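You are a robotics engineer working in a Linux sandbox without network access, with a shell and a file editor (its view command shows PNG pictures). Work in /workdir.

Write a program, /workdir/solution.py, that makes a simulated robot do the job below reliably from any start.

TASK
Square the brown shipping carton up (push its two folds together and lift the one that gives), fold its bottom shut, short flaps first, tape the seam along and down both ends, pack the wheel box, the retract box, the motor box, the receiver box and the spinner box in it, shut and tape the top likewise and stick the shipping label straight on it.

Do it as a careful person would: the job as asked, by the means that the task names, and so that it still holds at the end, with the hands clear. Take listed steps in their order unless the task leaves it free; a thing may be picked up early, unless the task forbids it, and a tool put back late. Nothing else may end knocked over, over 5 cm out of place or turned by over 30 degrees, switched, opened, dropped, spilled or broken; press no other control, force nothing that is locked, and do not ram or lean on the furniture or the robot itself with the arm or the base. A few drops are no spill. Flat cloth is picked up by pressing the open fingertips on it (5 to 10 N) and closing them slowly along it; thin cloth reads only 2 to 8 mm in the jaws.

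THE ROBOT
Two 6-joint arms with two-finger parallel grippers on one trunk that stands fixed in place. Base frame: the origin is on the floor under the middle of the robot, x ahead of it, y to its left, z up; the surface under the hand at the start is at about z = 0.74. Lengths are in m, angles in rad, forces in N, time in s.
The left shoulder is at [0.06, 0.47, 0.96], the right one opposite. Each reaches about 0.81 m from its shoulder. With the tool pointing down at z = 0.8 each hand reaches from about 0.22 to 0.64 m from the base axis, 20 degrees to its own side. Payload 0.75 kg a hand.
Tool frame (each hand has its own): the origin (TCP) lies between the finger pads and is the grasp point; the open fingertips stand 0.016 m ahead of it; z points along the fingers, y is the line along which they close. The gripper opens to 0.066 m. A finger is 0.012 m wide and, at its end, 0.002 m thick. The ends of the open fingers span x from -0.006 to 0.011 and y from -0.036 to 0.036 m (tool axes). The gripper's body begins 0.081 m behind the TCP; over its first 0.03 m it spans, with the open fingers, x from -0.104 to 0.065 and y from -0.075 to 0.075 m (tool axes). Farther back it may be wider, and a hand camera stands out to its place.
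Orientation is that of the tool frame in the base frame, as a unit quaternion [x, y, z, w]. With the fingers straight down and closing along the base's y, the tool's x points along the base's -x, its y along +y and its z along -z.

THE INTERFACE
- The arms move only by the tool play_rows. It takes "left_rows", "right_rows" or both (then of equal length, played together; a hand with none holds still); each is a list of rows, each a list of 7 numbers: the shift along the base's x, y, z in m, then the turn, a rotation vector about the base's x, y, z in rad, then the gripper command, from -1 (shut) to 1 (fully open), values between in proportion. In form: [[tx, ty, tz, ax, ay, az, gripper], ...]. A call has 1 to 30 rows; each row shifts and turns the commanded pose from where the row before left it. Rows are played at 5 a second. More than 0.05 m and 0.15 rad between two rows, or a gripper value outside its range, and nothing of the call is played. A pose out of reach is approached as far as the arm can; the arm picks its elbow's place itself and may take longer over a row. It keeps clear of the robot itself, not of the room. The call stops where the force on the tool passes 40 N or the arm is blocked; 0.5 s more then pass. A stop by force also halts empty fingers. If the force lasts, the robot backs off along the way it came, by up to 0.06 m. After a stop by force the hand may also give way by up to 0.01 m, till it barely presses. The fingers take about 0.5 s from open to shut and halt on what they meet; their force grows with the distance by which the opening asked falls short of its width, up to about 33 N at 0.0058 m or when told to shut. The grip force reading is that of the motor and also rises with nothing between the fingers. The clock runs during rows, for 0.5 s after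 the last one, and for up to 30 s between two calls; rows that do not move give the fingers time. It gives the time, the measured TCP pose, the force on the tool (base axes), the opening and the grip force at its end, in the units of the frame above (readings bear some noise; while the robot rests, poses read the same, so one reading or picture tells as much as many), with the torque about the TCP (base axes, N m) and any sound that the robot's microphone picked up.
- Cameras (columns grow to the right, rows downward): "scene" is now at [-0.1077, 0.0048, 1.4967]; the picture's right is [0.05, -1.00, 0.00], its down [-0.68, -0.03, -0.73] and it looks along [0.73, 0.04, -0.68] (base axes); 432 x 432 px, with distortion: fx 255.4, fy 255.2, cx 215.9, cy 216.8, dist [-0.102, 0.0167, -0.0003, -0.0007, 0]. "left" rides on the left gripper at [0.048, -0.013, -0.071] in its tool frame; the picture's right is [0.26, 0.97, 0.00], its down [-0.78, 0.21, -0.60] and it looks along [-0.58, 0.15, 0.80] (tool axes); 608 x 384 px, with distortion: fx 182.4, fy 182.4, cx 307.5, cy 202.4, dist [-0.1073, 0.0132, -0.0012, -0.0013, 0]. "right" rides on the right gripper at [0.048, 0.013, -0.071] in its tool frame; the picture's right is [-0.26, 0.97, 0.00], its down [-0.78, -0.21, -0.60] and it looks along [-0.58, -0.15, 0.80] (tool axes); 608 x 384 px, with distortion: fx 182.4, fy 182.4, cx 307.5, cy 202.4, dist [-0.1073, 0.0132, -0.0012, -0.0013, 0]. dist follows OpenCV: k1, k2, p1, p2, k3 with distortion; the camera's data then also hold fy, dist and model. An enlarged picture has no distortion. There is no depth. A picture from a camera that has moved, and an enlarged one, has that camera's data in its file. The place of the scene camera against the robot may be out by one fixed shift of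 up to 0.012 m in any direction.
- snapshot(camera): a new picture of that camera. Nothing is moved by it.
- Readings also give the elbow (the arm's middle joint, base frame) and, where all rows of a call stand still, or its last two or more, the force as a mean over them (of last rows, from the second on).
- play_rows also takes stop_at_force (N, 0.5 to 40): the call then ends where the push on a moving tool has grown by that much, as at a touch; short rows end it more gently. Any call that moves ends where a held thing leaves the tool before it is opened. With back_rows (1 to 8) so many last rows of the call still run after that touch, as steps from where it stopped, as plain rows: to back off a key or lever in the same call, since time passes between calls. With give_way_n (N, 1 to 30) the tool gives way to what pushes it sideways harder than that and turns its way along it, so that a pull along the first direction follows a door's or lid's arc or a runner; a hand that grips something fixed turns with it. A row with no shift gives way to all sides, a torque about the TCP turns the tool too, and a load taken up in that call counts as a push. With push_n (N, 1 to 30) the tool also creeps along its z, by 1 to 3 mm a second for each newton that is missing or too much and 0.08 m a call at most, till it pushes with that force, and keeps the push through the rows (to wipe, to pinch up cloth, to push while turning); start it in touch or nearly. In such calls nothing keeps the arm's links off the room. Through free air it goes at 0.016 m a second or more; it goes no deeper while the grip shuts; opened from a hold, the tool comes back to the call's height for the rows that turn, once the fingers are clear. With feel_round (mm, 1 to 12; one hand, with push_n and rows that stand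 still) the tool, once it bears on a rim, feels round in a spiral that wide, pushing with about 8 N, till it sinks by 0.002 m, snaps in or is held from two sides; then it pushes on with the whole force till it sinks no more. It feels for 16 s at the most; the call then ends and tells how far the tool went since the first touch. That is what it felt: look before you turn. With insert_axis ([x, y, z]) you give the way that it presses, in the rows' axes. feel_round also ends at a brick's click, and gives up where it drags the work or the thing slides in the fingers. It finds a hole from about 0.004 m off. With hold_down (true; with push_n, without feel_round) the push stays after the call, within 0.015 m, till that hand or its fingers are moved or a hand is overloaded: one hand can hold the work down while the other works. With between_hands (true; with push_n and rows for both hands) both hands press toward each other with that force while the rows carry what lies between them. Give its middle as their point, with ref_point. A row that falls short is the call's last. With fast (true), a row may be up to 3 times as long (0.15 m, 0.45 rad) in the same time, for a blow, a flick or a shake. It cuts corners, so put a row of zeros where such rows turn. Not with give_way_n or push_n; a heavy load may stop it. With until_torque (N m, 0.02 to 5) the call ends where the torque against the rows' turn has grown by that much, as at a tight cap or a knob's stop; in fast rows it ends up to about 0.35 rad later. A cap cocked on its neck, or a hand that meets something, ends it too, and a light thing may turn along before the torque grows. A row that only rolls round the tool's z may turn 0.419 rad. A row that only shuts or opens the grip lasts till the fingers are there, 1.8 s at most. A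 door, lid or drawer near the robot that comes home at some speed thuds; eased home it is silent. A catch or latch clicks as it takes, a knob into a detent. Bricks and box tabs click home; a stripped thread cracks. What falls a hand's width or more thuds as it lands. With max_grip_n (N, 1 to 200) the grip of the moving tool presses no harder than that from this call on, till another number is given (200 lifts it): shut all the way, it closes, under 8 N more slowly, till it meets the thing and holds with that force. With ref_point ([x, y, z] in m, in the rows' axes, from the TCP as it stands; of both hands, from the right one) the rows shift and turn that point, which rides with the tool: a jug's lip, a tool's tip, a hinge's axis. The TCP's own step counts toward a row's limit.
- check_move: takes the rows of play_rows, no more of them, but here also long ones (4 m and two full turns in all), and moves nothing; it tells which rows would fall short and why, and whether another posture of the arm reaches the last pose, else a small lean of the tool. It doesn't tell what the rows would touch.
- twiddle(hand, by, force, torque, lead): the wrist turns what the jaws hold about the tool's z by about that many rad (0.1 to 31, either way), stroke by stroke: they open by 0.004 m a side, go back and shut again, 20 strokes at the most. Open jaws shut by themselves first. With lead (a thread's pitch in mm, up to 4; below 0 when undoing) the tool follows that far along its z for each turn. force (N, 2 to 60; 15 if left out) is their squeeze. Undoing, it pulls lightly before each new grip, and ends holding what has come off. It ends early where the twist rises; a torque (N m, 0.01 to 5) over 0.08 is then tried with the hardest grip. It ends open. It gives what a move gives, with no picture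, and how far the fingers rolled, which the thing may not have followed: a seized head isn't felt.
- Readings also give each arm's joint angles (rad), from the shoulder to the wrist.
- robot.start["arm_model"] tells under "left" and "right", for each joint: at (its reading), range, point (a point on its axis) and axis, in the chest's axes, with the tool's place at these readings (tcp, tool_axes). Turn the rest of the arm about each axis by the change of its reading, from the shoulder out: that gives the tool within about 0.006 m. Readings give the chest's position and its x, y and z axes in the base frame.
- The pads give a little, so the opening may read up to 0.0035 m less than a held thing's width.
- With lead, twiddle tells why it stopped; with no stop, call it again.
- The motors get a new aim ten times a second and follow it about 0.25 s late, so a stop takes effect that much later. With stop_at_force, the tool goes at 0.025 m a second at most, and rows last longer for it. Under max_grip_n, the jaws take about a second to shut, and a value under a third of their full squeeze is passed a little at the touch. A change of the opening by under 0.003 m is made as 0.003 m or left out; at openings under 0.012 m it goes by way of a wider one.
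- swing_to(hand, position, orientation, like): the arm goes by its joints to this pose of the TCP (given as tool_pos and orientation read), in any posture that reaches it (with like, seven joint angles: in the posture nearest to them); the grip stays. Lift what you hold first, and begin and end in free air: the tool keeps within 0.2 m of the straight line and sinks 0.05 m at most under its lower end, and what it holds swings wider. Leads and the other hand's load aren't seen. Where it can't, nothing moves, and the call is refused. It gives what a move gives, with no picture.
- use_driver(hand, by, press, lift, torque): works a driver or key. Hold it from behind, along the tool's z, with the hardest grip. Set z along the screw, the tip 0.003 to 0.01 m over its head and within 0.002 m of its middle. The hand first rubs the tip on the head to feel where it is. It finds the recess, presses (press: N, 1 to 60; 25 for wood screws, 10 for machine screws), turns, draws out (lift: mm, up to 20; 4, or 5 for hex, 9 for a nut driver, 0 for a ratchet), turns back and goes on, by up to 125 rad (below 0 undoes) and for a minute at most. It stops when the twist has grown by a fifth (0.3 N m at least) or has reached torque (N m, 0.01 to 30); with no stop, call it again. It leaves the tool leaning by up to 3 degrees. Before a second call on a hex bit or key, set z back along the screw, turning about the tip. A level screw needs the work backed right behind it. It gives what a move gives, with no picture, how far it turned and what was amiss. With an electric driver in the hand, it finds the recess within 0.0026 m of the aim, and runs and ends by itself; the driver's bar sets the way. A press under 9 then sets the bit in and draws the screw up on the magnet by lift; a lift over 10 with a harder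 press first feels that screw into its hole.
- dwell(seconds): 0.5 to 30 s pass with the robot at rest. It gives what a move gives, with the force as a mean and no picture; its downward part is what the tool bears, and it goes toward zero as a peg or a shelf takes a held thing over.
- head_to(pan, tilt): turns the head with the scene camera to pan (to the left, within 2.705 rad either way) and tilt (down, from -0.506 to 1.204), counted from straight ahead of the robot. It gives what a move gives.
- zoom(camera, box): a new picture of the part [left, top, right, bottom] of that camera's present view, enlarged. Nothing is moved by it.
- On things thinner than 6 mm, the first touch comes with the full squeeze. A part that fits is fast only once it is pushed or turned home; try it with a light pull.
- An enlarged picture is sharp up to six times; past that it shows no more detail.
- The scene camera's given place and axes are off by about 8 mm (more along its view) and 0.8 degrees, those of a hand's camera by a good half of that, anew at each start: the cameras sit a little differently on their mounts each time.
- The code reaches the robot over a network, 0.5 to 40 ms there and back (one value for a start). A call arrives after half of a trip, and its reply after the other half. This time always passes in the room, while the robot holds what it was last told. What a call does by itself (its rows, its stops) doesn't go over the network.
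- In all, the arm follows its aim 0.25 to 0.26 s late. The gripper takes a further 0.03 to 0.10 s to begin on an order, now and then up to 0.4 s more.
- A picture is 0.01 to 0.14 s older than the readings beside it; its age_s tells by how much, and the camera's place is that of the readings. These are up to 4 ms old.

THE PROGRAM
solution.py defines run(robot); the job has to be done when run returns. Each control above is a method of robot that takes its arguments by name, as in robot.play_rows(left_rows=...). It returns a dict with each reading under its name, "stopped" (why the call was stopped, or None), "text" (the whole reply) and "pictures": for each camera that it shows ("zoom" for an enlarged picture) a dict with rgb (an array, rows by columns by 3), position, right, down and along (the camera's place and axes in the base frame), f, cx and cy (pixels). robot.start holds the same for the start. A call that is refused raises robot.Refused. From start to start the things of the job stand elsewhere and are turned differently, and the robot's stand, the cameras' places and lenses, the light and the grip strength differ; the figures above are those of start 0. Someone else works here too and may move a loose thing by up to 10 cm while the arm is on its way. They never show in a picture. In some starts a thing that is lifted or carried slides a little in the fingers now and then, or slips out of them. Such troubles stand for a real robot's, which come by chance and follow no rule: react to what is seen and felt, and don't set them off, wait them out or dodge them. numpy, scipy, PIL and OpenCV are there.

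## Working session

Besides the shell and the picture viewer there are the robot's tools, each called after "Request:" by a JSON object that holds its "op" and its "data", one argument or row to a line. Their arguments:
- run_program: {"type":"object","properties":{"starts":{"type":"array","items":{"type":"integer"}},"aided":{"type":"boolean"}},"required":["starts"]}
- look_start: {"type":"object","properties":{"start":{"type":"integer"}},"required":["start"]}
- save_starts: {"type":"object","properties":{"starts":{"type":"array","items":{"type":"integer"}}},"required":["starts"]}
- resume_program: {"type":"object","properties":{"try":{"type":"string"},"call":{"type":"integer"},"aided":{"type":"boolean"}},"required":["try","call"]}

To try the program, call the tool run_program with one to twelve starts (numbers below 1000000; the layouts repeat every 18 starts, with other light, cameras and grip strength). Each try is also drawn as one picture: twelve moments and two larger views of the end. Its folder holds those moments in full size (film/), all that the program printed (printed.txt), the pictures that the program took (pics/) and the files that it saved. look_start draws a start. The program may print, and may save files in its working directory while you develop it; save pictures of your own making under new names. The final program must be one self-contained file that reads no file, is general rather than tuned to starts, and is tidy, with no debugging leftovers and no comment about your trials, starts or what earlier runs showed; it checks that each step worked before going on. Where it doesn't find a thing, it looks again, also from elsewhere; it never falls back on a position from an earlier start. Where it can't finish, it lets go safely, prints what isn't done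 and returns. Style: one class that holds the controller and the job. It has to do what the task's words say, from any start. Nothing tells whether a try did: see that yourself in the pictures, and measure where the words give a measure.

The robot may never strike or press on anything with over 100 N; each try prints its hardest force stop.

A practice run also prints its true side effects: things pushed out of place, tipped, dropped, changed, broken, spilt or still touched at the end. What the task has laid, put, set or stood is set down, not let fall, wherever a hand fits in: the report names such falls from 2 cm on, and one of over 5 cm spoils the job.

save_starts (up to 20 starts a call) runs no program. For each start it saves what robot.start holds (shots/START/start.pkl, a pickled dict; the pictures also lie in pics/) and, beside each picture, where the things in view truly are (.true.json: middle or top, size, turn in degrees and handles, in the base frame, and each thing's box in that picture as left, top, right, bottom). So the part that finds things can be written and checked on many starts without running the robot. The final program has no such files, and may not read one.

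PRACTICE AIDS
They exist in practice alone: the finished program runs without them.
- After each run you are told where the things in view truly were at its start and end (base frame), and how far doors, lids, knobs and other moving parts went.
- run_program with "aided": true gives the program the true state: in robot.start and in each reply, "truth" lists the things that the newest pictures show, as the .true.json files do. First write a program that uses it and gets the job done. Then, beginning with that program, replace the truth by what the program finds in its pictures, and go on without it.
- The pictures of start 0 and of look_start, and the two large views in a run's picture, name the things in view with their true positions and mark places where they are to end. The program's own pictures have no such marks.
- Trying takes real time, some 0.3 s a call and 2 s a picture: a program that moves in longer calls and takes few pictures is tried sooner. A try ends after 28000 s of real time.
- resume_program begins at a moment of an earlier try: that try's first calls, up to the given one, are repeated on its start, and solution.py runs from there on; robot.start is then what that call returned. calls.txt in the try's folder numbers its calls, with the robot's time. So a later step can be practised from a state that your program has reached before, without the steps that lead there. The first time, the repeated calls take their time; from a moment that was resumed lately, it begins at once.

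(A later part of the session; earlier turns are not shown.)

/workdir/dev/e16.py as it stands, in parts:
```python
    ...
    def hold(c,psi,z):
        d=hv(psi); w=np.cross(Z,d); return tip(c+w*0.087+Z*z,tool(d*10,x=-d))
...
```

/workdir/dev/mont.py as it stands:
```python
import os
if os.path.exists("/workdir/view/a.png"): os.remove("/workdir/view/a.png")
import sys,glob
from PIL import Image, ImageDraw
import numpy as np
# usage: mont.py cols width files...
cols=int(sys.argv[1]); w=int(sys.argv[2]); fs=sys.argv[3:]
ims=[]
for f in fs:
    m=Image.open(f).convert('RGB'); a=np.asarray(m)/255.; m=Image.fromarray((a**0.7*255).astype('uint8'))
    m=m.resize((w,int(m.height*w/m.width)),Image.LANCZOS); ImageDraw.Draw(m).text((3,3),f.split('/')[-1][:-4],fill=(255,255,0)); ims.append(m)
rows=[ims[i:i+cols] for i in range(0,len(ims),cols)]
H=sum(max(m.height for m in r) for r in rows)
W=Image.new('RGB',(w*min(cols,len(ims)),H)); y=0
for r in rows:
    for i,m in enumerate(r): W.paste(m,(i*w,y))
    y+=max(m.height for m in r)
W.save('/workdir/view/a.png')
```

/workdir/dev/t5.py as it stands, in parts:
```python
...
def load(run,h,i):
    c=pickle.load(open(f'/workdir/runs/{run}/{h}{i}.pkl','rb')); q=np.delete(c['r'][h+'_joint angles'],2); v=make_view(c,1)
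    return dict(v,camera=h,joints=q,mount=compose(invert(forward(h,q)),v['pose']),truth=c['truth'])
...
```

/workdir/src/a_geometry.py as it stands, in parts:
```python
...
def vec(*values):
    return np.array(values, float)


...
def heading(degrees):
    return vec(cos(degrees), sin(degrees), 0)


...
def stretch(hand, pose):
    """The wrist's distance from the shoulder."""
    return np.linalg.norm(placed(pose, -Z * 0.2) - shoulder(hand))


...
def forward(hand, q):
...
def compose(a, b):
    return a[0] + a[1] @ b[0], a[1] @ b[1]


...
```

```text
truly, parts that move: brown shipping carton left bottom flap turns from 90 (shut) to 0 (open) degrees: 0 at the start, -0.7 to 170.3 on the way, 89.7 at the end; brown shipping carton front bottom flap turns from 90 (shut) to 0 (open) degrees: 0 at the start, -3.2 to 90.3 on the way, 89.8 at the end; brown shipping carton back wall turns from 90 (shut) to 0 (open) degrees: 178 at the start, 80.8 to 178 on the way, 88.1 at the end; brown shipping carton left wall turns from 90 (shut) to 0 (open) degrees: 2 at the start, 2 to 99.2 on the way, 91.9 at the end; brown shipping carton back bottom flap turns from 90 (shut) to 0 (open) degrees: 0 at the start, -13.8 to 90.3 on the way, 89.9 at the end; brown shipping carton back top flap turns from 90 (shut) to 0 (open) degrees: 0 at the start, -39.9 to 90.3 on the way, 89.7 at the end; brown shipping carton left top flap turns from 90 (shut) to 0 (open) degrees: 0 at the start, -1.8 to 93.6 on the way, 90 at the end; brown shipping carton front top flap turns from 90 (shut) to 0 (open) degrees: 0 at the start, -39 to 90.3 on the way, 90.3 at the end

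start 27: the program ran to its end; ended at 259 s after 215 calls; force stops 0; side effects: spares carton back bottom is still touched; tape gun is still touched; picture: runs/089_start27/film.png
truly, at the start (base frame, m): wheel box middle [0.627, -0.282, 0.755], turned -55.0 degrees; brown shipping carton inside top [0.411, 0.108, 0.828], turned -86.0 degrees; retract box middle [0.666, -0.116, 0.756], turned -48.0 degrees; motor box middle [0.301, -0.37, 0.76], turned -104.0 degrees; receiver box middle [0.489, -0.289, 0.752], turned 13.0 degrees; spinner box middle [0.393, -0.283, 0.761], turned -124.0 degrees; shipping label middle [0.439, 0.478, 0.815], turned -97.0 degrees; brown shipping carton left bottom flap middle [0.363, 0.14, 0.749], turned to 0.0 degrees (shut 90.0, open 0.0); brown shipping carton back bottom flap middle [0.374, -0.065, 0.752], turned to 0.0 degrees (shut 90.0, open 0.0); brown shipping carton front bottom flap middle [0.362, 0.105, 0.742], turned to 0.0 degrees (shut 90.0, open 0.0); brown shipping carton back wall middle [0.468, -0.058, 0.752], turned to 178.0 degrees (shut 90.0, open 0.0); brown shipping carton left wall middle [0.453, 0.147, 0.749], turned to 2.0 degrees (shut 90.0, open 0.0); brown shipping carton back top flap middle [0.562, -0.051, 0.752], turned to 0.0 degrees (shut 90.0, open 0.0); brown shipping carton left top flap middle [0.543, 0.153, 0.749], turned to 0.0 degrees (shut 90.0, open 0.0); brown shipping carton front top flap middle [0.549, 0.119, 0.742], turned to 0.0 degrees (shut 90.0, open 0.0); red tape gun middle [0.478, 0.315, 0.769], turned 0.0 degrees
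truly, at the end (base frame, m): brown shipping carton middle [0.301, 0.126, 0.876], turned -140.0 degrees; wheel box middle [0.627, -0.282, 0.755], turned -55.0 degrees; brown shipping carton inside top [0.358, 0.06, 0.921], turned -140.0 degrees; retract box middle [0.666, -0.116, 0.756], turned -48.0 degrees; motor box middle [0.301, -0.37, 0.76], turned -104.0 degrees; receiver box middle [0.489, -0.289, 0.752], turned 13.0 degrees; spinner box middle [0.393, -0.283, 0.761], turned -124.0 degrees; shipping label middle [0.439, 0.478, 0.815], turned -97.0 degrees; brown shipping carton back bottom flap middle [0.391, 0.031, 0.927], turned to 90.3 degrees (shut 90.0, open 0.0); brown shipping carton left bottom flap middle [0.421, 0.112, 0.922], turned to 90.9 degrees (shut 90.0, open 0.0); brown shipping carton front bottom flap middle [0.329, 0.093, 0.927], turned to 89.8 degrees (shut 90.0, open 0.0); red tape gun middle [0.209, -0.08, 1.072], turned 43.0 degrees; brown shipping carton back wall middle [0.419, -0.002, 0.876], turned to 87.9 degrees (shut 90.0, open 0.0); brown shipping carton left wall middle [0.453, 0.141, 0.876], turned to 92.1 degrees (shut 90.0, open 0.0); brown shipping carton right wall middle [0.268, -0.018, 0.876], turned to 92.1 degrees (shut 90.0, open 0.0); brown shipping carton left top flap middle [0.454, 0.141, 0.786], turned to -1.3 degrees (shut 90.0, open 0.0)
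truly, parts that move: brown shipping carton left bottom flap turns from 90 (shut) to 0 (open) degrees: 0 at the start, -0.1 to 172 on the way, 90.9 at the end; brown shipping carton back bottom flap turns from 90 (shut) to 0 (open) degrees: 0 at the start, -17.9 to 90.3 on the way, 90.3 at the end; brown shipping carton front bottom flap turns from 90 (shut) to 0 (open) degrees: 0 at the start, -3.5 to 90.3 on the way, 89.8 at the end; brown shipping carton back wall turns from 90 (shut) to 0 (open) degrees: 178 at the start, 76 to 178 on the way, 87.9 at the end; brown shipping carton left wall turns from 90 (shut) to 0 (open) degrees: 2 at the start, 2 to 104 on the way, 92.1 at the end; brown shipping carton back top flap turns from 90 (shut) to 0 (open) degrees: 0 at the start, -1.8 to 4.6 on the way, -0.5 at the end; brown shipping carton left top flap turns from 90 (shut) to 0 (open) degrees: 0 at the start, -1.5 to 0 on the way, -1.3 at the end; brown shipping carton front top flap turns from 90 (shut) to 0 (open) degrees: 0 at the start, -0.5 to 2.5 on the way, 0.6 at the end

start 28: the program ran to its end; ended at 729 s after 625 calls; force stops 0; side effects: spares carton back top is still touched; spares carton front top is still touched; tape gun is still touched; picture: runs/089_start28/film.png
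truly, at the start (base frame, m): wheel box middle [0.459, -0.241, 0.755], turned -152.0 degrees; brown shipping carton inside top [0.345, 0.084, 0.828], turned -70.0 degrees; retract box middle [0.593, -0.28, 0.756], turned 11.0 degrees; motor box middle [0.327, -0.24, 0.76], turned 173.0 degrees; receiver box middle [0.338, -0.396, 0.752], turned -19.0 degrees; spinner box middle [0.662, -0.094, 0.761], turned -34.0 degrees; shipping label middle [0.492, 0.468, 0.815], turned -87.0 degrees; brown shipping carton left wall middle [0.374, 0.133, 0.749], turned to 2.0 degrees (shut 90.0, open 0.0); brown shipping carton left bottom flap middle [0.29, 0.101, 0.749], turned to 0.0 degrees (shut 90.0, open 0.0); brown shipping carton front bottom flap middle [0.299, 0.067, 0.742], turned to 0.0 degrees (shut 90.0, open 0.0); brown shipping carton left top flap middle [0.459, 0.164, 0.749], turned to 0.0 degrees (shut 90.0, open 0.0); brown shipping carton front top flap middle [0.474, 0.133, 0.742], turned to 0.0 degrees (shut 90.0, open 0.0); brown shipping carton back bottom flap middle [0.358, -0.092, 0.752], turned to 0.0 degrees (shut 90.0, open 0.0); red tape gun middle [0.43, 0.32, 0.769], turned -1.0 degrees; brown shipping carton back wall middle [0.446, -0.059, 0.752], turned to 178.0 degrees (shut 90.0, open 0.0); brown shipping carton back top flap middle [0.534, -0.026, 0.752], turned to 0.0 degrees (shut 90.0, open 0.0)
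truly, at the end (base frame, m): brown shipping carton middle [0.425, -0.012, 0.792], turned -141.0 degrees; shipping label middle [0.492, 0.468, 0.815], turned -87.0 degrees; brown shipping carton front top flap middle [0.397, 0.021, 0.843], turned to 90.3 degrees (shut 90.0, open 0.0); brown shipping carton left top flap middle [0.432, 0.108, 0.839], turned to 90.0 degrees (shut 90.0, open 0.0); brown shipping carton back top flap middle [0.346, 0.092, 0.843], turned to 89.9 degrees (shut 90.0, open 0.0); red tape gun middle [0.223, -0.066, 0.986], turned 48.0 degrees; brown shipping carton right top flap middle [0.312, 0.005, 0.838], turned to 91.8 degrees (shut 90.0, open 0.0); brown shipping carton left wall middle [0.466, 0.134, 0.792], turned to 91.9 degrees (shut 90.0, open 0.0); brown shipping carton back wall middle [0.319, 0.125, 0.792], turned to 88.1 degrees (shut 90.0, open 0.0); brown shipping carton right wall middle [0.277, -0.021, 0.792], turned to 91.9 degrees (shut 90.0, open 0.0); label feeder middle [0.518, 0.469, 0.777], turned -87.0 degrees
truly, parts that move: brown shipping carton left wall turns from 90 (shut) to 0 (open) degrees: 2 at the start, 2 to 103.4 on the way, 91.9 at the end; brown shipping carton left bottom flap turns from 90 (shut) to 0 (open) degrees: 0 at the start, -0.3 to 163.2 on the way, 89.7 at the end; brown shipping carton front bottom flap turns from 90 (shut) to 0 (open) degrees: 0 at the start, -3.3 to 90.3 on the way, 90 at the end; brown shipping carton left top flap turns from 90 (shut) to 0 (open) degrees: 0 at the start, -1.4 to 93.5 on the way, 90 at the end; brown shipping carton front top flap turns from 90 (shut) to 0 (open) degrees: 0 at the start, -41.7 to 90.3 on the way, 90.3 at the end; brown shipping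 carton back bottom flap turns from 90 (shut) to 0 (open) degrees: 0 at the start, -18.5 to 90.3 on the way, 90 at the end; brown shipping carton back wall turns from 90 (shut) to 0 (open) degrees: 178 at the start, 76.6 to 178 on the way, 88.1 at the end; brown shipping carton back top flap turns from 90 (shut) to 0 (open) degrees: 0 at the start, -39.1 to 90.3 on the way, 89.9 at the end

start 29: the program ran to its end; ended at 364 s after 287 calls; force stops 0; side effects: spares carton back bottom is still touched; spares carton front bottom is still touched; tape gun is still touched; picture: runs/089_start29/film.png
truly, at the start (base frame, m): wheel box middle [0.591, -0.394, 0.755], turned -79.0 degrees; brown shipping carton inside top [0.339, 0.076, 0.828], turned -71.0 degrees; retract box middle [0.521, -0.284, 0.756], turned 130.0 degrees; motor box middle [0.343, -0.268, 0.76], turned -19.0 degrees; receiver box middle [0.699, -0.137, 0.752], turned -152.0 degrees; spinner box middle [0.681, -0.251, 0.761], turned 161.0 degrees; shipping label middle [0.564, 0.481, 0.815], turned -92.0 degrees; brown shipping carton left wall middle [0.369, 0.124, 0.749], turned to 2.0 degrees (shut 90.0, open 0.0); brown shipping carton left top flap middle [0.454, 0.154, 0.749], turned to 0.0 degrees (shut 90.0, open 0.0); brown shipping carton front top flap middle [0.47, 0.122, 0.742], turned to 0.0 degrees (shut 90.0, open 0.0); brown shipping carton left bottom flap middle [0.285, 0.094, 0.749], turned to 0.0 degrees (shut 90.0, open 0.0); brown shipping carton front bottom flap middle [0.293, 0.06, 0.742], turned to 0.0 degrees (shut 90.0, open 0.0); red tape gun middle [0.521, 0.314, 0.769], turned 4.0 degrees; brown shipping carton back bottom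 flap middle [0.349, -0.101, 0.752], turned to 0.0 degrees (shut 90.0, open 0.0); brown shipping carton back wall middle [0.438, -0.069, 0.752], turned to 178.0 degrees (shut 90.0, open 0.0); brown shipping carton back top flap middle [0.526, -0.038, 0.752], turned to 0.0 degrees (shut 90.0, open 0.0)
truly, at the end (base frame, m): brown shipping carton middle [0.312, 0.131, 0.876], turned -132.0 degrees; wheel box middle [0.591, -0.394, 0.755], turned -79.0 degrees; brown shipping carton inside top [0.377, 0.073, 0.921], turned -132.0 degrees; retract box middle [0.517, -0.286, 0.756], turned 129.0 degrees; motor box middle [0.343, -0.268, 0.76], turned -19.0 degrees; receiver box middle [0.699, -0.137, 0.752], turned -152.0 degrees; spinner box middle [0.681, -0.251, 0.761], turned 161.0 degrees; shipping label middle [0.564, 0.481, 0.815], turned -92.0 degrees; brown shipping carton back bottom flap middle [0.414, 0.049, 0.927], turned to 90.3 degrees (shut 90.0, open 0.0); brown shipping carton left bottom flap middle [0.433, 0.133, 0.923], turned to 90.0 degrees (shut 90.0, open 0.0); brown shipping carton front bottom flap middle [0.345, 0.102, 0.927], turned to 90.0 degrees (shut 90.0, open 0.0); red tape gun middle [0.262, -0.07, 1.063], turned 51.0 degrees; brown shipping carton back wall middle [0.446, 0.02, 0.876], turned to 87.9 degrees (shut 90.0, open 0.0); brown shipping carton left wall middle [0.461, 0.166, 0.876], turned to 92.1 degrees (shut 90.0, open 0.0); brown shipping carton right wall middle [0.298, -0.015, 0.876], turned to 92.1 degrees (shut 90.0, open 0.0); brown shipping carton left top flap middle [0.461, 0.167, 0.786], turned to -1.2 degrees (shut 90.0, open 0.0)
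truly, parts that move: brown shipping carton left wall turns from 90 (shut) to 0 (open) degrees: 2 at the start, 2 to 98.6 on the way, 92.1 at the end; brown shipping carton left top flap turns from 90 (shut) to 0 (open) degrees: 0 at the start, -1.5 to 0 on the way, -1.2 at the end; brown shipping carton front top flap turns from 90 (shut) to 0 (open) degrees: 0 at the start, 0 to 2.9 on the way, 1.3 at the end; brown shipping carton left bottom flap turns from 90 (shut) to 0 (open) degrees: 0 at the start, -0.4 to 168.3 on the way, 90 at the end; brown shipping carton front bottom flap turns from 90 (shut) to 0 (open) degrees: 0 at the start, -3.1 to 90.3 on the way, 90 at the end; brown shipping carton back bottom flap turns from 90 (shut) to 0 (open) degrees: 0 at the start, -13.7 to 90.3 on the way, 90.3 at the end; brown shipping carton back wall turns from 90 (shut) to 0 (open) degrees: 178 at the start, 81.4 to 178 on the way, 87.9 at the end; brown shipping carton back top flap turns from 90 (shut) to 0 (open) degrees: 0 at the start, -2.4 to 2.3 on the way, -2.4 at the end

start 30: the program ran to its end; ended at 249 s after 207 calls; force stops 0; side effects: spares carton back bottom is still touched; spares carton front bottom is still touched; tape gun is still touched; picture: runs/089_start30/film.png
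truly, at the start (base frame, m): wheel box middle [0.387, -0.462, 0.755], turned -27.0 degrees; brown shipping carton inside top [0.29, 0.105, 0.828], turned -90.0 degrees; retract box middle [0.231, -0.355, 0.756], turned 2.0 degrees; motor box middle [0.498, -0.326, 0.76], turned -81.0 degrees; receiver box middle [0.389, -0.304, 0.752], turned -64.0 degrees; spinner box middle [0.539, -0.421, 0.761], turned -114.0 degrees; shipping label middle [0.42, 0.465, 0.815], turned -90.0 degrees; brown shipping carton left wall middle [0.335, 0.14, 0.749], turned to 2.0 degrees (shut 90.0, open 0.0); brown shipping carton left top flap middle [0.425, 0.14, 0.749], turned to 0.0 degrees (shut 90.0, open 0.0); brown shipping carton left bottom flap middle [0.245, 0.14, 0.749], turned to 0.0 degrees (shut 90.0, open 0.0); brown shipping carton front top flap middle [0.429, 0.105, 0.742], turned to 0.0 degrees (shut 90.0, open 0.0); brown shipping carton front bottom flap middle [0.241, 0.105, 0.742], turned to 0.0 degrees (shut 90.0, open 0.0); brown shipping carton back wall middle [0.335, -0.065, 0.752], turned to 178.0 degrees (shut 90.0, open 0.0); brown shipping carton right wall middle [0.335, -0.1, 0.745], turned to 2.0 degrees (shut 90.0, open 0.0); brown shipping carton back top flap middle [0.429, -0.065, 0.752], turned to 0.0 degrees (shut 90.0, open 0.0); brown shipping carton back bottom flap middle [0.241, -0.065, 0.752], turned to 0.0 degrees (shut 90.0, open 0.0)
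truly, at the end (base frame, m): brown shipping carton middle [0.303, 0.136, 0.876], turned -139.0 degrees; wheel box middle [0.387, -0.462, 0.755], turned -27.0 degrees; brown shipping carton inside top [0.36, 0.071, 0.921], turned -139.0 degrees; retract box middle [0.231, -0.355, 0.756], turned 2.0 degrees; motor box middle [0.498, -0.326, 0.76], turned -81.0 degrees; receiver box middle [0.389, -0.304, 0.752], turned -64.0 degrees; spinner box middle [0.539, -0.421, 0.761], turned -114.0 degrees; shipping label middle [0.42, 0.465, 0.815], turned -90.0 degrees; brown shipping carton back bottom flap middle [0.394, 0.042, 0.927], turned to 90.3 degrees (shut 90.0, open 0.0); brown shipping carton left bottom flap middle [0.423, 0.123, 0.922], turned to 91.4 degrees (shut 90.0, open 0.0); brown shipping carton front bottom flap middle [0.332, 0.104, 0.927], turned to 89.4 degrees (shut 90.0, open 0.0); red tape gun middle [0.346, 0.311, 1.075], turned -129.0 degrees; brown shipping carton back wall middle [0.422, 0.009, 0.876], turned to 87.9 degrees (shut 90.0, open 0.0); brown shipping carton right bottom flap middle [0.302, 0.023, 0.922], turned to 91.5 degrees (shut 90.0, open 0.0); brown shipping carton left wall middle [0.455, 0.153, 0.876], turned to 92.1 degrees (shut 90.0, open 0.0); brown shipping carton right wall middle [0.271, -0.007, 0.876], turned to 92.1 degrees (shut 90.0, open 0.0)
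truly, parts that move: brown shipping carton left wall turns from 90 (shut) to 0 (open) degrees: 2 at the start, 2 to 102.9 on the way, 92.1 at the end; brown shipping carton left top flap turns from 90 (shut) to 0 (open) degrees: 0 at the start, -1.9 to 0 on the way, -1.3 at the end; brown shipping carton left bottom flap turns from 90 (shut) to 0 (open) degrees: 0 at the start, -0.4 to 170.8 on the way, 91.4 at the end; brown shipping carton front top flap turns from 90 (shut) to 0 (open) degrees: 0 at the start, -0.4 to 2.9 on the way, 0.3 at the end; brown shipping carton front bottom flap turns from 90 (shut) to 0 (open) degrees: 0 at the start, -3.3 to 90.3 on the way, 89.4 at the end; brown shipping carton back wall turns from 90 (shut) to 0 (open) degrees: 178 at the start, 77.1 to 178 on the way, 87.9 at the end; brown shipping carton right wall turns from 90 (shut) to 0 (open) degrees: 2 at the start, 2 to 102.9 on the way, 92.1 at the end; brown shipping carton back top flap turns from 90 (shut) to 0 (open) degrees: 0 at the start, -1.8 to 3.5 on the way, -1.8 at the end

start 31: the program ran to its end; ended at 283 s after 248 calls; force stops 0; side effects: spares carton back bottom is still touched; tape gun is still touched; picture: runs/089_start31/film.png
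truly, at the start (base frame, m): wheel box middle [0.692, -0.271, 0.755], turned -71.0 degrees; brown shipping carton inside top [0.34, 0.057, 0.828], turned -81.0 degrees; retract box middle [0.377, -0.396, 0.756], turned 126.0 degrees; motor box middle [0.325, -0.28, 0.76], turned -90.0 degrees; receiver box middle [0.568, -0.316, 0.752], turned 123.0 degrees; spinner box middle [0.442, -0.284, 0.761], turned 74.0 degrees; shipping label middle [0.603, 0.473, 0.815], turned -88.0 degrees; brown shipping carton left bottom flap middle [0.289, 0.084, 0.749], turned to 0.0 degrees (shut 90.0, open 0.0); brown shipping carton front bottom flap middle [0.291, 0.049, 0.742], turned to 0.0 degrees (shut 90.0, open 0.0); brown shipping carton left wall middle [0.378, 0.098, 0.749], turned to 2.0 degrees (shut 90.0, open 0.0); brown shipping carton left top flap middle [0.467, 0.113, 0.749], turned to 0.0 degrees (shut 90.0, open 0.0); brown shipping carton front top flap middle [0.476, 0.079, 0.742], turned to 0.0 degrees (shut 90.0, open 0.0); brown shipping carton back bottom flap middle [0.318, -0.119, 0.752], turned to 0.0 degrees (shut 90.0, open 0.0); brown shipping carton back wall middle [0.411, -0.104, 0.752], turned to 178.0 degrees (shut 90.0, open 0.0); brown shipping carton right bottom flap middle [0.328, -0.153, 0.745], turned to -0.0 degrees (shut 90.0, open 0.0); brown shipping carton right wall middle [0.417, -0.139, 0.745], turned to 2.0 degrees (shut 90.0, open 0.0)
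truly, at the end (base frame, m): brown shipping carton middle [0.305, 0.133, 0.876], turned -139.0 degrees; wheel box middle [0.692, -0.271, 0.755], turned -71.0 degrees; brown shipping carton inside top [0.362, 0.067, 0.921], turned -139.0 degrees; retract box middle [0.377, -0.396, 0.756], turned 126.0 degrees; motor box middle [0.325, -0.28, 0.76], turned -90.0 degrees; receiver box middle [0.546, -0.315, 0.752], turned 132.0 degrees; spinner box middle [0.442, -0.284, 0.761], turned 75.0 degrees; shipping label middle [0.603, 0.473, 0.815], turned -88.0 degrees; brown shipping carton back bottom flap middle [0.395, 0.039, 0.927], turned to 90.3 degrees (shut 90.0, open 0.0); brown shipping carton left bottom flap middle [0.425, 0.12, 0.923], turned to 90.5 degrees (shut 90.0, open 0.0); brown shipping carton front bottom flap middle [0.333, 0.1, 0.927], turned to 90.3 degrees (shut 90.0, open 0.0); red tape gun middle [0.216, -0.059, 1.067], turned 45.0 degrees; brown shipping carton back wall middle [0.423, 0.006, 0.876], turned to 87.9 degrees (shut 90.0, open 0.0); brown shipping carton right bottom flap middle [0.304, 0.019, 0.922], turned to 91.2 degrees (shut 90.0, open 0.0); brown shipping carton left wall middle [0.457, 0.149, 0.876], turned to 92.1 degrees (shut 90.0, open 0.0); brown shipping carton right wall middle [0.272, -0.01, 0.876], turned to 92.1 degrees (shut 90.0, open 0.0)
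truly, parts that move: brown shipping carton left bottom flap turns from 90 (shut) to 0 (open) degrees: 0 at the start, 0 to 167.6 on the way, 90.5 at the end; brown shipping carton front bottom flap turns from 90 (shut) to 0 (open) degrees: 0 at the start, -3.2 to 90.3 on the way, 90.3 at the end; brown shipping carton left wall turns from 90 (shut) to 0 (open) degrees: 2 at the start, 2 to 102.2 on the way, 92.1 at the end; brown shipping carton left top flap turns from 90 (shut) to 0 (open) degrees: 0 at the start, -1.3 to 0 on the way, -1.2 at the end; brown shipping carton front top flap turns from 90 (shut) to 0 (open) degrees: 0 at the start, -0.8 to 2.2 on the way, 0.6 at the end; brown shipping carton back bottom flap turns from 90 (shut) to 0 (open) degrees: 0 at the start, -16.5 to 90.3 on the way, 90.3 at the end; brown shipping carton back wall turns from 90 (shut) to 0 (open) degrees: 178 at the start, 77.8 to 178 on the way, 87.9 at the end; brown shipping carton right bottom flap turns from 90 (shut) to 0 (open) degrees: -0 at the start, -0 to 171.5 on the way, 91.2 at the end

start 32: the program ran to its end; ended at 50 s after 50 calls; force stops 1, the hardest at 40 N; side effects: none; picture: runs/089_start32/film.png
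truly, at the start (base frame, m): wheel box middle [0.687, -0.331, 0.755], turned -75.0 degrees; brown shipping carton inside top [0.364, 0.153, 0.828], turned -100.0 degrees; retract box middle [0.446, -0.229, 0.756], turned 6.0 degrees; motor box middle [0.293, -0.252, 0.76], turned 60.0 degrees; receiver box middle [0.674, -0.125, 0.752], turned -156.0 degrees; spinner box middle [0.575, -0.251, 0.761], turned 3.0 degrees; shipping label middle [0.461, 0.518, 0.815], turned -89.0 degrees; brown shipping carton left bottom flap middle [0.326, 0.196, 0.749], turned to 0.0 degrees (shut 90.0, open 0.0); brown shipping carton left wall middle [0.414, 0.18, 0.749], turned to 2.0 degrees (shut 90.0, open 0.0); brown shipping carton front bottom flap middle [0.316, 0.162, 0.742], turned to 0.0 degrees (shut 90.0, open 0.0); brown shipping carton left top flap middle [0.503, 0.163, 0.749], turned to 0.0 degrees (shut 90.0, open 0.0); red tape gun middle [0.449, 0.364, 0.769], turned 2.0 degrees; brown shipping carton back bottom flap middle [0.285, -0.005, 0.752], turned to 0.0 degrees (shut 90.0, open 0.0); brown shipping carton back wall middle [0.377, -0.022, 0.752], turned to 178.0 degrees (shut 90.0, open 0.0); brown shipping carton back top flap middle [0.47, -0.039, 0.752], turned to 0.0 degrees (shut 90.0, open 0.0); brown shipping carton right top flap middle [0.46, -0.073, 0.745], turned to -0.0 degrees (shut 90.0, open 0.0)
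truly, at the end (base frame, m): brown shipping carton middle [0.434, 0.091, 0.742], turned -87.0 degrees; wheel box middle [0.687, -0.331, 0.755], turned -75.0 degrees; brown shipping carton inside top [0.389, 0.089, 0.828], turned -87.0 degrees; retract box middle [0.452, -0.224, 0.756], turned 5.0 degrees; motor box middle [0.293, -0.252, 0.76], turned 60.0 degrees; receiver box middle [0.674, -0.125, 0.752], turned -156.0 degrees; spinner box middle [0.575, -0.251, 0.761], turned 3.0 degrees; shipping label middle [0.461, 0.518, 0.815], turned -89.0 degrees; brown shipping carton left wall middle [0.432, 0.126, 0.749], turned to 2.0 degrees (shut 90.0, open 0.0); brown shipping carton right wall middle [0.446, -0.114, 0.745], turned to 2.0 degrees (shut 90.0, open 0.0); brown shipping carton left bottom flap middle [0.342, 0.121, 0.749], turned to 0.0 degrees (shut 90.0, open 0.0); brown shipping carton right bottom flap middle [0.356, -0.119, 0.745], turned to 0.0 degrees (shut 90.0, open 0.0); brown shipping carton left top flap middle [0.521, 0.132, 0.749], turned to 0.0 degrees (shut 90.0, open 0.0); brown shipping carton back wall middle [0.444, -0.078, 0.752], turned to 178.0 degrees (shut 90.0, open 0.0); red tape gun middle [0.449, 0.364, 0.769], turned 2.0 degrees; brown shipping carton front bottom flap middle [0.34, 0.086, 0.742], turned to 0.0 degrees (shut 90.0, open 0.0)
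truly, parts that move: brown shipping carton left bottom flap turns from 90 (shut) to 0 (open) degrees: 0 at the start, 0 to 0 on the way, 0 at the end; brown shipping carton left wall turns from 90 (shut) to 0 (open) degrees: 2 at the start, 2 to 2 on the way, 2 at the end; brown shipping carton front bottom flap turns from 90 (shut) to 0 (open) degrees: 0 at the start, 0 to 0 on the way, 0 at the end; brown shipping carton left top flap turns from 90 (shut) to 0 (open) degrees: 0 at the start, 0 to 0 on the way, 0 at the end; brown shipping carton back bottom flap turns from 90 (shut) to 0 (open) degrees: 0 at the start, 0 to 0 on the way, 0 at the end; brown shipping carton back wall turns from 90 (shut) to 0 (open) degrees: 178 at the start, 178 to 178 on the way, 178 at the end; brown shipping carton back top flap turns from 90 (shut) to 0 (open) degrees: 0 at the start, 0 to 0 on the way, 0 at the end; brown shipping carton right top flap turns from 90 (shut) to 0 (open) degrees: -0 at the start, -0 to -0 on the way, -0 at the end

start 33: the program ran to its end; ended at 260 s after 207 calls; force stops 0; side effects: spares carton back bottom is still touched; spares carton front bottom is still touched; tape gun is still touched; picture: runs/089_start33/film.png
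truly, at the start (base frame, m): wheel box middle [0.603, -0.449, 0.755], turned 115.0 degrees; brown shipping carton inside top [0.39, 0.105, 0.828], turned -90.0 degrees; retract box middle [0.655, -0.1, 0.756], turned -97.0 degrees; motor box middle [0.487, -0.468, 0.76], turned 5.0 degrees; receiver box middle [0.469, -0.363, 0.752], turned 10.0 degrees; spinner box middle [0.64, -0.219, 0.761], turned 136.0 degrees; shipping label middle [0.52, 0.465, 0.815], turned -90.0 degrees; brown shipping carton back bottom flap middle [0.341, -0.065, 0.752], turned to 0.0 degrees (shut 90.0, open 0.0); brown shipping carton back wall middle [0.435, -0.065, 0.752], turned to 178.0 degrees (shut 90.0, open 0.0); brown shipping carton left bottom flap middle [0.345, 0.14, 0.749], turned to 0.0 degrees (shut 90.0, open 0.0); brown shipping carton front bottom flap middle [0.341, 0.105, 0.742], turned to 0.0 degrees (shut 90.0, open 0.0); brown shipping carton left wall middle [0.435, 0.14, 0.749], turned to 2.0 degrees (shut 90.0, open 0.0); brown shipping carton back top flap middle [0.529, -0.065, 0.752], turned to 0.0 degrees (shut 90.0, open 0.0); brown shipping carton left top flap middle [0.525, 0.14, 0.749], turned to 0.0 degrees (shut 90.0, open 0.0); brown shipping carton front top flap middle [0.529, 0.105, 0.742], turned to 0.0 degrees (shut 90.0, open 0.0); red tape gun middle [0.454, 0.33, 0.769], turned 0.0 degrees
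truly, at the end (base frame, m): brown shipping carton middle [0.308, 0.132, 0.876], turned -137.0 degrees; brown shipping carton inside top [0.367, 0.069, 0.921], turned -137.0 degrees; retract box middle [0.655, -0.1, 0.756], turned -97.0 degrees; motor box middle [0.487, -0.468, 0.76], turned 5.0 degrees; receiver box middle [0.469, -0.363, 0.752], turned 10.0 degrees; spinner box middle [0.64, -0.219, 0.761], turned 136.0 degrees; shipping label middle [0.52, 0.465, 0.815], turned -90.0 degrees; brown shipping carton back bottom flap middle [0.402, 0.041, 0.927], turned to 90.3 degrees (shut 90.0, open 0.0); brown shipping carton front bottom flap middle [0.338, 0.101, 0.928], turned to 89.3 degrees (shut 90.0, open 0.0); brown shipping carton left bottom flap middle [0.428, 0.124, 0.922], turned to 92.1 degrees (shut 90.0, open 0.0); red tape gun middle [0.233, -0.064, 1.07], turned 44.0 degrees; brown shipping carton back wall middle [0.431, 0.01, 0.876], turned to 87.9 degrees (shut 90.0, open 0.0); brown shipping carton left wall middle [0.459, 0.154, 0.876], turned to 92.1 degrees (shut 90.0, open 0.0); brown shipping carton right wall middle [0.281, -0.012, 0.876], turned to 92.1 degrees (shut 90.0, open 0.0); brown shipping carton left top flap middle [0.459, 0.155, 0.786], turned to -1.3 degrees (shut 90.0, open 0.0); brown shipping carton front top flap middle [0.31, 0.13, 0.783], turned to 3.2 degrees (shut 90.0, open 0.0)
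truly, parts that move: brown shipping carton back bottom flap turns from 90 (shut) to 0 (open) degrees: 0 at the start, -10.3 to 90.4 on the way, 90.3 at the end; brown shipping carton back wall turns from 90 (shut) to 0 (open) degrees: 178 at the start, 76.2 to 178 on the way, 87.9 at the end; brown shipping carton left bottom flap turns from 90 (shut) to 0 (open) degrees: 0 at the start, -0.7 to 171.1 on the way, 92.1 at the end; brown shipping carton front bottom flap turns from 90 (shut) to 0 (open) degrees: 0 at the start, -3.3 to 90.4 on the way, 89.3 at the end; brown shipping carton left wall turns from 90 (shut) to 0 (open) degrees: 2 at the start, 2 to 103.8 on the way, 92.1 at the end; brown shipping carton back top flap turns from 90 (shut) to 0 (open) degrees: 0 at the start, -1.5 to 2.1 on the way, -1.5 at the end; brown shipping carton left top flap turns from 90 (shut) to 0 (open) degrees: 0 at the start, -1.5 to 0 on the way, -1.3 at the end; brown shipping carton front top flap turns from 90 (shut) to 0 (open) degrees: 0 at the start, 0 to 3.5 on the way, 3.2 at the end

start 34: the program ran to its end; ended at 244 s after 209 calls; force stops 0; side effects: spares carton back bottom is still touched; spares carton front bottom is still touched; picture: runs/089_start34/film.png
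truly, at the start (base frame, m): wheel box middle [0.563, -0.391, 0.755], turned -118.0 degrees; brown shipping carton inside top [0.361, 0.058, 0.828], turned -76.0 degrees; retract box middle [0.438, -0.317, 0.756], turned -31.0 degrees; motor box middle [0.324, -0.295, 0.76], turned -142.0 degrees; receiver box middle [0.249, -0.422, 0.752], turned 96.0 degrees; spinner box middle [0.329, -0.392, 0.761], turned 13.0 degrees; shipping label middle [0.419, 0.468, 0.815], turned -91.0 degrees; brown shipping carton back bottom flap middle [0.356, -0.119, 0.752], turned to 0.0 degrees (shut 90.0, open 0.0); brown shipping carton back wall middle [0.447, -0.095, 0.752], turned to 178.0 degrees (shut 90.0, open 0.0); brown shipping carton left bottom flap middle [0.309, 0.081, 0.749], turned to 0.0 degrees (shut 90.0, open 0.0); brown shipping carton front bottom flap middle [0.314, 0.046, 0.742], turned to 0.0 degrees (shut 90.0, open 0.0); brown shipping carton left wall middle [0.396, 0.103, 0.749], turned to 2.0 degrees (shut 90.0, open 0.0); brown shipping carton back top flap middle [0.538, -0.072, 0.752], turned to 0.0 degrees (shut 90.0, open 0.0); brown shipping carton left top flap middle [0.483, 0.126, 0.749], turned to 0.0 degrees (shut 90.0, open 0.0); brown shipping carton front top flap middle [0.496, 0.093, 0.742], turned to 0.0 degrees (shut 90.0, open 0.0); red tape gun middle [0.395, 0.316, 0.769], turned 5.0 degrees
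truly, at the end (base frame, m): brown shipping carton middle [0.3, 0.132, 0.876], turned -140.0 degrees; wheel box middle [0.563, -0.391, 0.755], turned -118.0 degrees; brown shipping carton inside top [0.356, 0.065, 0.921], turned -140.0 degrees; retract box middle [0.438, -0.317, 0.756], turned -31.0 degrees; motor box middle [0.285, -0.247, 0.76], turned -141.0 degrees; receiver box middle [0.249, -0.422, 0.752], turned 96.0 degrees; spinner box middle [0.329, -0.392, 0.761], turned 13.0 degrees; shipping label middle [0.419, 0.468, 0.815], turned -91.0 degrees; brown shipping carton back bottom flap middle [0.388, 0.036, 0.927], turned to 90.3 degrees (shut 90.0, open 0.0); brown shipping carton front bottom flap middle [0.328, 0.099, 0.928], turned to 88.8 degrees (shut 90.0, open 0.0); brown shipping carton back wall middle [0.416, 0.003, 0.876], turned to 87.9 degrees (shut 90.0, open 0.0); brown shipping carton right bottom flap middle [0.296, 0.019, 0.923], turned to 90.3 degrees (shut 90.0, open 0.0); brown shipping carton left wall middle [0.452, 0.145, 0.876], turned to 92.1 degrees (shut 90.0, open 0.0); red tape gun middle [0.401, 0.34, 0.769], turned 7.0 degrees; brown shipping carton right wall middle [0.264, -0.01, 0.876], turned to 92.1 degrees (shut 90.0, open 0.0); brown shipping carton left top flap middle [0.453, 0.146, 0.786], turned to -1.3 degrees (shut 90.0, open 0.0)
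truly, parts that move: brown shipping carton back bottom flap turns from 90 (shut) to 0 (open) degrees: 0 at the start, -11.9 to 90.3 on the way, 90.3 at the end; brown shipping carton back wall turns from 90 (shut) to 0 (open) degrees: 178 at the start, 77.1 to 178 on the way, 87.9 at the end; brown shipping carton left bottom flap turns from 90 (shut) to 0 (open) degrees: 0 at the start, -0.2 to 172 on the way, 91.3 at the end; brown shipping carton front bottom flap turns from 90 (shut) to 0 (open) degrees: 0 at the start, -3.3 to 90.3 on the way, 88.8 at the end; brown shipping carton left wall turns from 90 (shut) to 0 (open) degrees: 2 at the start, 2 to 102.9 on the way, 92.1 at the end; brown shipping carton back top flap turns from 90 (shut) to 0 (open) degrees: 0 at the start, -0.8 to 3.4 on the way, -0.8 at the end; brown shipping carton left top flap turns from 90 (shut) to 0 (open) degrees: 0 at the start, -1.6 to 0 on the way, -1.3 at the end; brown shipping carton front top flap turns from 90 (shut) to 0 (open) degrees: 0 at the start, 0 to 2.8 on the way, 0.8 at the end

start 35: the program ran to its end; ended at 652 s after 553 calls; force stops 1, the hardest at 40 N; side effects: spares carton is still touched; spares carton back top is still touched; picture: runs/089_start35/film.png
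truly, at the start (base frame, m): wheel box middle [0.505, -0.445, 0.755], turned -90.0 degrees; brown shipping carton inside top [0.415, 0.075, 0.828], turned -86.0 degrees; retract box middle [0.636, -0.419, 0.756], turned -150.0 degrees; motor box middle [0.294, -0.353, 0.76], turned -139.0 degrees; receiver box middle [0.66, -0.156, 0.752], turned -22.0 degrees; spinner box middle [0.678, -0.291, 0.761], turned 34.0 degrees; shipping label middle [0.52, 0.465, 0.815], turned -90.0 degrees; brown shipping carton left bottom flap middle [0.368, 0.107, 0.749], turned to 0.0 degrees (shut 90.0, open 0.0); brown shipping carton front bottom flap middle [0.366, 0.072, 0.742], turned to 0.0 degrees (shut 90.0, open 0.0); brown shipping carton left wall middle [0.457, 0.113, 0.749], turned to 2.0 degrees (shut 90.0, open 0.0); brown shipping carton left top flap middle [0.547, 0.119, 0.749], turned to 0.0 degrees (shut 90.0, open 0.0); brown shipping carton back bottom flap middle [0.377, -0.097, 0.752], turned to 0.0 degrees (shut 90.0, open 0.0); red tape gun middle [0.454, 0.33, 0.769], turned 0.0 degrees; brown shipping carton front top flap middle [0.553, 0.084, 0.742], turned to 0.0 degrees (shut 90.0, open 0.0); brown shipping carton back wall middle [0.471, -0.091, 0.752], turned to 178.0 degrees (shut 90.0, open 0.0); brown shipping carton right bottom flap middle [0.383, -0.132, 0.745], turned to -0.0 degrees (shut 90.0, open 0.0)
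truly, at the end (base frame, m): brown shipping carton middle [0.348, 0.02, 0.792], turned -169.0 degrees; wheel box middle [0.409, 0.119, 0.762], turned -170.0 degrees; retract box middle [0.406, 0.12, 0.793], turned -169.0 degrees; motor box middle [0.328, 0.104, 0.765], turned -169.0 degrees; receiver box middle [0.407, 0.115, 0.821], turned 11.0 degrees; spinner box middle [0.331, 0.102, 0.806], turned 10.0 degrees; shipping label middle [0.52, 0.465, 0.815], turned -90.0 degrees; brown shipping carton front top flap middle [0.347, 0.022, 0.886], turned to 2.7 degrees (shut 90.0, open 0.0); brown shipping carton back top flap middle [0.322, 0.191, 0.886], turned to 0.7 degrees (shut 90.0, open 0.0); brown shipping carton left top flap middle [0.419, 0.123, 0.864], turned to 55.0 degrees (shut 90.0, open 0.0); brown shipping carton front bottom flap middle [0.34, 0.062, 0.742], turned to 90.0 degrees (shut 90.0, open 0.0); brown shipping carton right top flap middle [0.258, 0.09, 0.839], turned to 90.4 degrees (shut 90.0, open 0.0); brown shipping carton left wall middle [0.454, 0.128, 0.792], turned to 92.1 degrees (shut 90.0, open 0.0); brown shipping carton left bottom flap middle [0.412, 0.122, 0.745], turned to 89.7 degrees (shut 90.0, open 0.0); brown shipping carton back wall middle [0.322, 0.192, 0.792], turned to 87.9 degrees (shut 90.0, open 0.0); brown shipping carton back bottom flap middle [0.33, 0.149, 0.742], turned to 90.0 degrees (shut 90.0, open 0.0)
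truly, parts that move: brown shipping carton left bottom flap turns from 90 (shut) to 0 (open) degrees: 0 at the start, -0.4 to 172 on the way, 89.7 at the end; brown shipping carton front bottom flap turns from 90 (shut) to 0 (open) degrees: 0 at the start, -3.4 to 90.3 on the way, 90 at the end; brown shipping carton left wall turns from 90 (shut) to 0 (open) degrees: 2 at the start, 2 to 104.8 on the way, 92.1 at the end; brown shipping carton left top flap turns from 90 (shut) to 0 (open) degrees: 0 at the start, -2 to 93.2 on the way, 55 at the end; brown shipping carton back bottom flap turns from 90 (shut) to 0 (open) degrees: 0 at the start, -12.3 to 90.3 on the way, 90 at the end; brown shipping carton front top flap turns from 90 (shut) to 0 (open) degrees: 0 at the start, -42.5 to 19.1 on the way, 2.7 at the end; brown shipping carton back wall turns from 90 (shut) to 0 (open) degrees: 178 at the start, 75.2 to 178 on the way, 87.9 at the end; brown shipping carton right bottom flap turns from 90 (shut) to 0 (open) degrees: -0 at the start, -0.3 to 168.3 on the way, 89.8 at the end
```

```bash
cd /workdir; cat > dev/sum.sh <<'E'
#!/bin/bash
# short summary of each start of a run
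for d in /workdir/runs/$1_start*; do echo "== $(basename $d): $(grep SAVED $d/printed.txt | awk '{printf "%s ",$2}' | sed 's/[0-9][0-9]//g') [$(grep SAVED $d/printed.txt | tail -1 | cut -d' ' -f2-)]"; grep -v '^ *$' $d/printed.txt | grep 'leant\|stopped\|thud\|Error\|ALL DONE\|OOR\|Stopped\|Trouble\|label s\|snap, rip\|Refused' | sed 's/; the commanded pose is now the measured one//; s/ play_rows>/>/' | cut -c1-150 | tail -${N:-5}; done
E
bash dev/sum.sh 089
```

```text
== 089_start24: calibrate slide pop stand twist start fold carry crease hold tape roll carry flare stow stow stow stow stow fold hold  [21hold 563 t 652]
    raise RuntimeError('the roller does not get over the near edge')
RuntimeError: the roller does not get over the near edge
== 089_start25: calibrate slide pop stand twist start fold carry crease hold tape roll carry flare stow stow stow stow stow  [19stow 485 t 585]
  <257> stopped in row 3 (left hand): the held thing left the tool
  <265> stopped in row 5 (right hand): the held thing left the tool
    raise RuntimeError('the near short flap does not fold in')
RuntimeError: the near short flap does not fold in
== 089_start26: calibrate slide pop stand twist start fold carry crease hold tape roll roll carry flare stow stow stow stow stow fold hold  [22hold 577 t 685]
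  <254> stopped in row 3 (right hand): the held thing left the tool
  <278> stopped in row 5 (left hand): the held thing left the tool
    raise RuntimeError('the roller does not get over the near edge')
RuntimeError: the roller does not get over the near edge
== 089_start27: calibrate slide pop stand twist start fold carry crease hold  [10hold 181 t 217]
  <210> left hand OOR: row 2 (row 2: the arm is stretched; short by 0.004 m and 0.0 rad)
    raise RuntimeError(f'the {hand} hand cannot reach {pose[0].round(3)}')
RuntimeError: the left hand cannot reach [ 0.194 -0.093  1.147]
== 089_start28: calibrate slide pop stand twist start fold carry crease hold tape roll carry flare stow stow stow stow stow fold hold  [21hold 593 t 689]
  <258> stopped in row 3 (right hand): the held thing left the tool
  <264> stopped in row 5 (left hand): the held thing left the tool
  <269> stopped in row 5 (right hand): the held thing left the tool
    raise RuntimeError('the roller does not get over the near edge')
RuntimeError: the roller does not get over the near edge
== 089_start29: calibrate slide pop stand twist start fold carry crease hold tape hold  [12hold 259 t 330]
  <228> heard: snap, rip
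    raise RuntimeError(f'the {hand} hand cannot reach {pose[0].round(3)}')
RuntimeError: the left hand cannot reach [ 0.239 -0.094  1.127]
== 089_start30: calibrate slide pop stand twist start fold carry crease hold  [10hold 181 t 219]
    raise RuntimeError('the tape gun is not in the hand')
RuntimeError: the tape gun is not in the hand
== 089_start31: calibrate slide pop stand twist start fold carry crease hold  [10hold 215 t 242]
    raise RuntimeError('the roller does not get over the near edge')
RuntimeError: the roller does not get over the near edge
== 089_start32: calibrate slide  [02slide 45 t 45]
  <50> stopped in row 1 (right hand): the force on the tool passed its limit at 40 N (the readings are from after the stop)
    raise RuntimeError(f'a move was cut short ({reply["stopped"]})')
RuntimeError: a move was cut short (stopped in row 1 (right hand): the force on the tool passed its limit at 40 N (the readings are from after the sto
== 089_start33: calibrate pop stand twist start fold carry crease hold  [09hold 174 t 217]
    raise RuntimeError('the roller does not get over the near edge')
RuntimeError: the roller does not get over the near edge
== 089_start34: calibrate slide pop pop stand twist start fold carry crease hold  [11hold 203 t 240]
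    raise RuntimeError('the tape gun is not found')
RuntimeError: the tape gun is not found
== 089_start35: calibrate slide pop stand twist start fold carry crease hold tape roll carry flare stow stow stow stow stow  [19stow 494 t 584]
  <553> stopped in row 1 (left hand): the force on the tool passed its limit at 40 N (the readings are from after the stop)
    raise RuntimeError(f'a move was cut short ({reply["stopped"]})')
RuntimeError: a move was cut short (stopped in row 1 (left hand): the force on the tool passed its limit at 40 N (the readings are from after the stop
```

```bash
cd /workdir; cat > dev/lr2.py <<'E'
import sys,pickle,glob,numpy as np
r,a,b=sys.argv[1],int(sys.argv[2]),int(sys.argv[3])
exec(open('/workdir/src/a_geometry.py').read())
S=[pickle.load(open(f,'rb')) for f in sorted(glob.glob(f'/workdir/runs/{r}/*hold.state'))]; S=[x for x in S if x['n']<=a][-1]; L=pickle.load(open(f'/workdir/runs/{r}/log2.pkl','rb'))
c=vec(*S['place'][:2],0.9307 if S['stance']!='upright' else 0.847); d=heading(S['place'][2]); W=heading(S['place'][2]+90)
gun=pickle.load(open('/workdir/runs/085_start19/felt.state','rb'))['gun']
def f(P):
    g=compose(P,gun); p=g[0]-c; h=-g[1][:,0]
    return vec(p@d*1e3,p@W*1e3,p[2]*1e3,np.degrees(np.arctan2(h[2],h@d)))
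I=lambda v:','.join(f'{x:.0f}' for x in v)
for n,aim,goal,now in L:
    if a<=n<=b:
        P=forward('left',np.delete(now['left_joint angles'],2)+S['bias']['left']); G=f(forward('left',goal['left']))
        print(n,'goal',I(G[[0,2,3]]),'e',I(f(P)-G),'F',I(now['left_contact_force']),'g',round(now['left_finger_gap']*1e3),'st',round(stretch('left',P),3),end=' ;\n')
E
python3 dev/lr2.py 089_start24 580 597; python3 dev/lr2.py 089_start33 192 207; grep heard runs/089_start24/printed.txt | tail -3;  python3 dev/mont.py 3 400 runs/089_start24/film/11* runs/089_start33/film/11* runs/089_start30/$(ls runs/089_start30 | grep fit | tail -1)
```

```text
  <226 play_rows> heard: rip
  <231 play_rows> heard: snap
  <593 play_rows> heard: ripTraceback (most recent call last):
  File "/workdir/dev/lr2.py", line 14, in <module>
    print(n,'goal',I(G[[0,2,3]]),'e',I(f(P)-G),'F',I(now['left_contact_force']),'g',round(now['left_finger_gap']*1e3),'st',round(stretch('left',P),3),end=' ;\n')
                                                                                                                                 ~~~~~~~^^^^^^^^^^
  File "<string>", line 89, in stretch
NameError: name 'placed' is not defined
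Traceback (most recent call last):
  File "/workdir/dev/lr2.py", line 14, in <module>
    print(n,'goal',I(G[[0,2,3]]),'e',I(f(P)-G),'F',I(now['left_contact_force']),'g',round(now['left_finger_gap']*1e3),'st',round(stretch('left',P),3),end=' ;\n')
                                                                                                                                 ~~~~~~~^^^^^^^^^^
  File "<string>", line 89, in stretch
NameError: name 'placed' is not defined
```

```bash
cd /workdir; sed -i "s#exec(open('/workdir/src/a_geometry.py').read())#exec(open('/workdir/src/a_geometry.py').read()+open('/workdir/src/b_vision.py').read())#" dev/lr2.py; python3 dev/lr2.py 089_start24 582 597; echo; python3 dev/lr2.py 089_start33 193 207
```

```text
582 goal -154,-37,110 e 5,-1,-1,1 F 1,12,-3 g 22 st 0.544 ;
583 goal -154,-37,110 e -3,1,-0,-0 F -0,-2,-4 g 22 st 0.545 ;
584 goal -140,-37,111 e 6,-1,1,1 F -3,-18,-0 g 22 st 0.541 ;
585 goal -134,-37,111 e 3,1,2,1 F -3,-17,1 g 22 st 0.537 ;
586 goal -131,-17,111 e 8,5,-7,1 F -2,-4,-10 g 23 st 0.542 ;
587 goal -131,-2,110 e 10,6,-7,1 F -2,-7,-8 g 23 st 0.546 ;
588 goal -131,13,110 e 16,2,-3,2 F -1,-2,-9 g 23 st 0.553 ;
589 goal -131,24,110 e 21,1,-5,2 F 0,-1,-9 g 22 st 0.557 ;
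590 goal -120,33,108 e 1,-3,-7,0 F -0,-18,-1 g 22 st 0.552 ;
591 goal -115,25,104 e -7,-1,-7,-0 F 2,-17,-1 g 22 st 0.539 ;
592 goal -115,13,101 e -20,7,-20,-2 F 1,-18,-2 g 22 st 0.528 ;
593 goal -131,13,110 e 23,1,-1,2 F -1,14,-7 g 22 st 0.551 ;
594 goal -131,24,110 e 19,-1,-0,2 F 1,5,-10 g 22 st 0.556 ;
595 goal -120,43,108 e 1,-1,-9,0 F 0,-12,-5 g 22 st 0.557 ;
596 goal -115,25,104 e -9,0,-9,-0 F 1,-17,-2 g 22 st 0.54 ;
597 goal -115,13,101 e -22,9,-21,-2 F 1,-15,-2 g 22 st 0.526 ;

193 goal -154,-32,111 e 1,-3,3,-0 F -1,-4,-0 g 22 st 0.587 ;
194 goal -140,-32,112 e 8,0,-6,1 F -1,-22,-1 g 22 st 0.58 ;
195 goal -132,-32,112 e 10,1,-5,1 F -4,-22,-0 g 23 st 0.575 ;
196 goal -122,-12,112 e 3,2,-6,0 F -4,-8,-8 g 24 st 0.58 ;
197 goal -122,3,111 e 4,2,-4,0 F -5,4,-9 g 24 st 0.585 ;
198 goal -122,18,111 e 33,-4,7,2 F -2,15,-11 g 22 st 0.594 ;
199 goal -122,29,111 e 26,-4,5,2 F -1,14,-11 g 22 st 0.598 ;
200 goal -120,38,109 e 10,-5,-1,1 F 1,-13,-1 g 22 st 0.6 ;
201 goal -114,30,105 e 1,-5,-4,0 F 2,-18,4 g 22 st 0.587 ;
202 goal -114,19,102 e -3,3,-12,-0 F 2,-16,4 g 22 st 0.575 ;
203 goal -122,18,111 e 33,-4,8,3 F -1,16,-10 g 22 st 0.593 ;
204 goal -122,29,111 e 26,-5,5,2 F -1,15,-11 g 22 st 0.599 ;
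205 goal -120,48,109 e 12,-3,3,1 F -1,9,-8 g 22 st 0.605 ;
206 goal -114,30,105 e 0,-4,-5,0 F 3,-21,5 g 22 st 0.588 ;
207 goal -114,19,102 e -4,2,-12,-1 F 2,-17,4 g 22 st 0.574 ;
```

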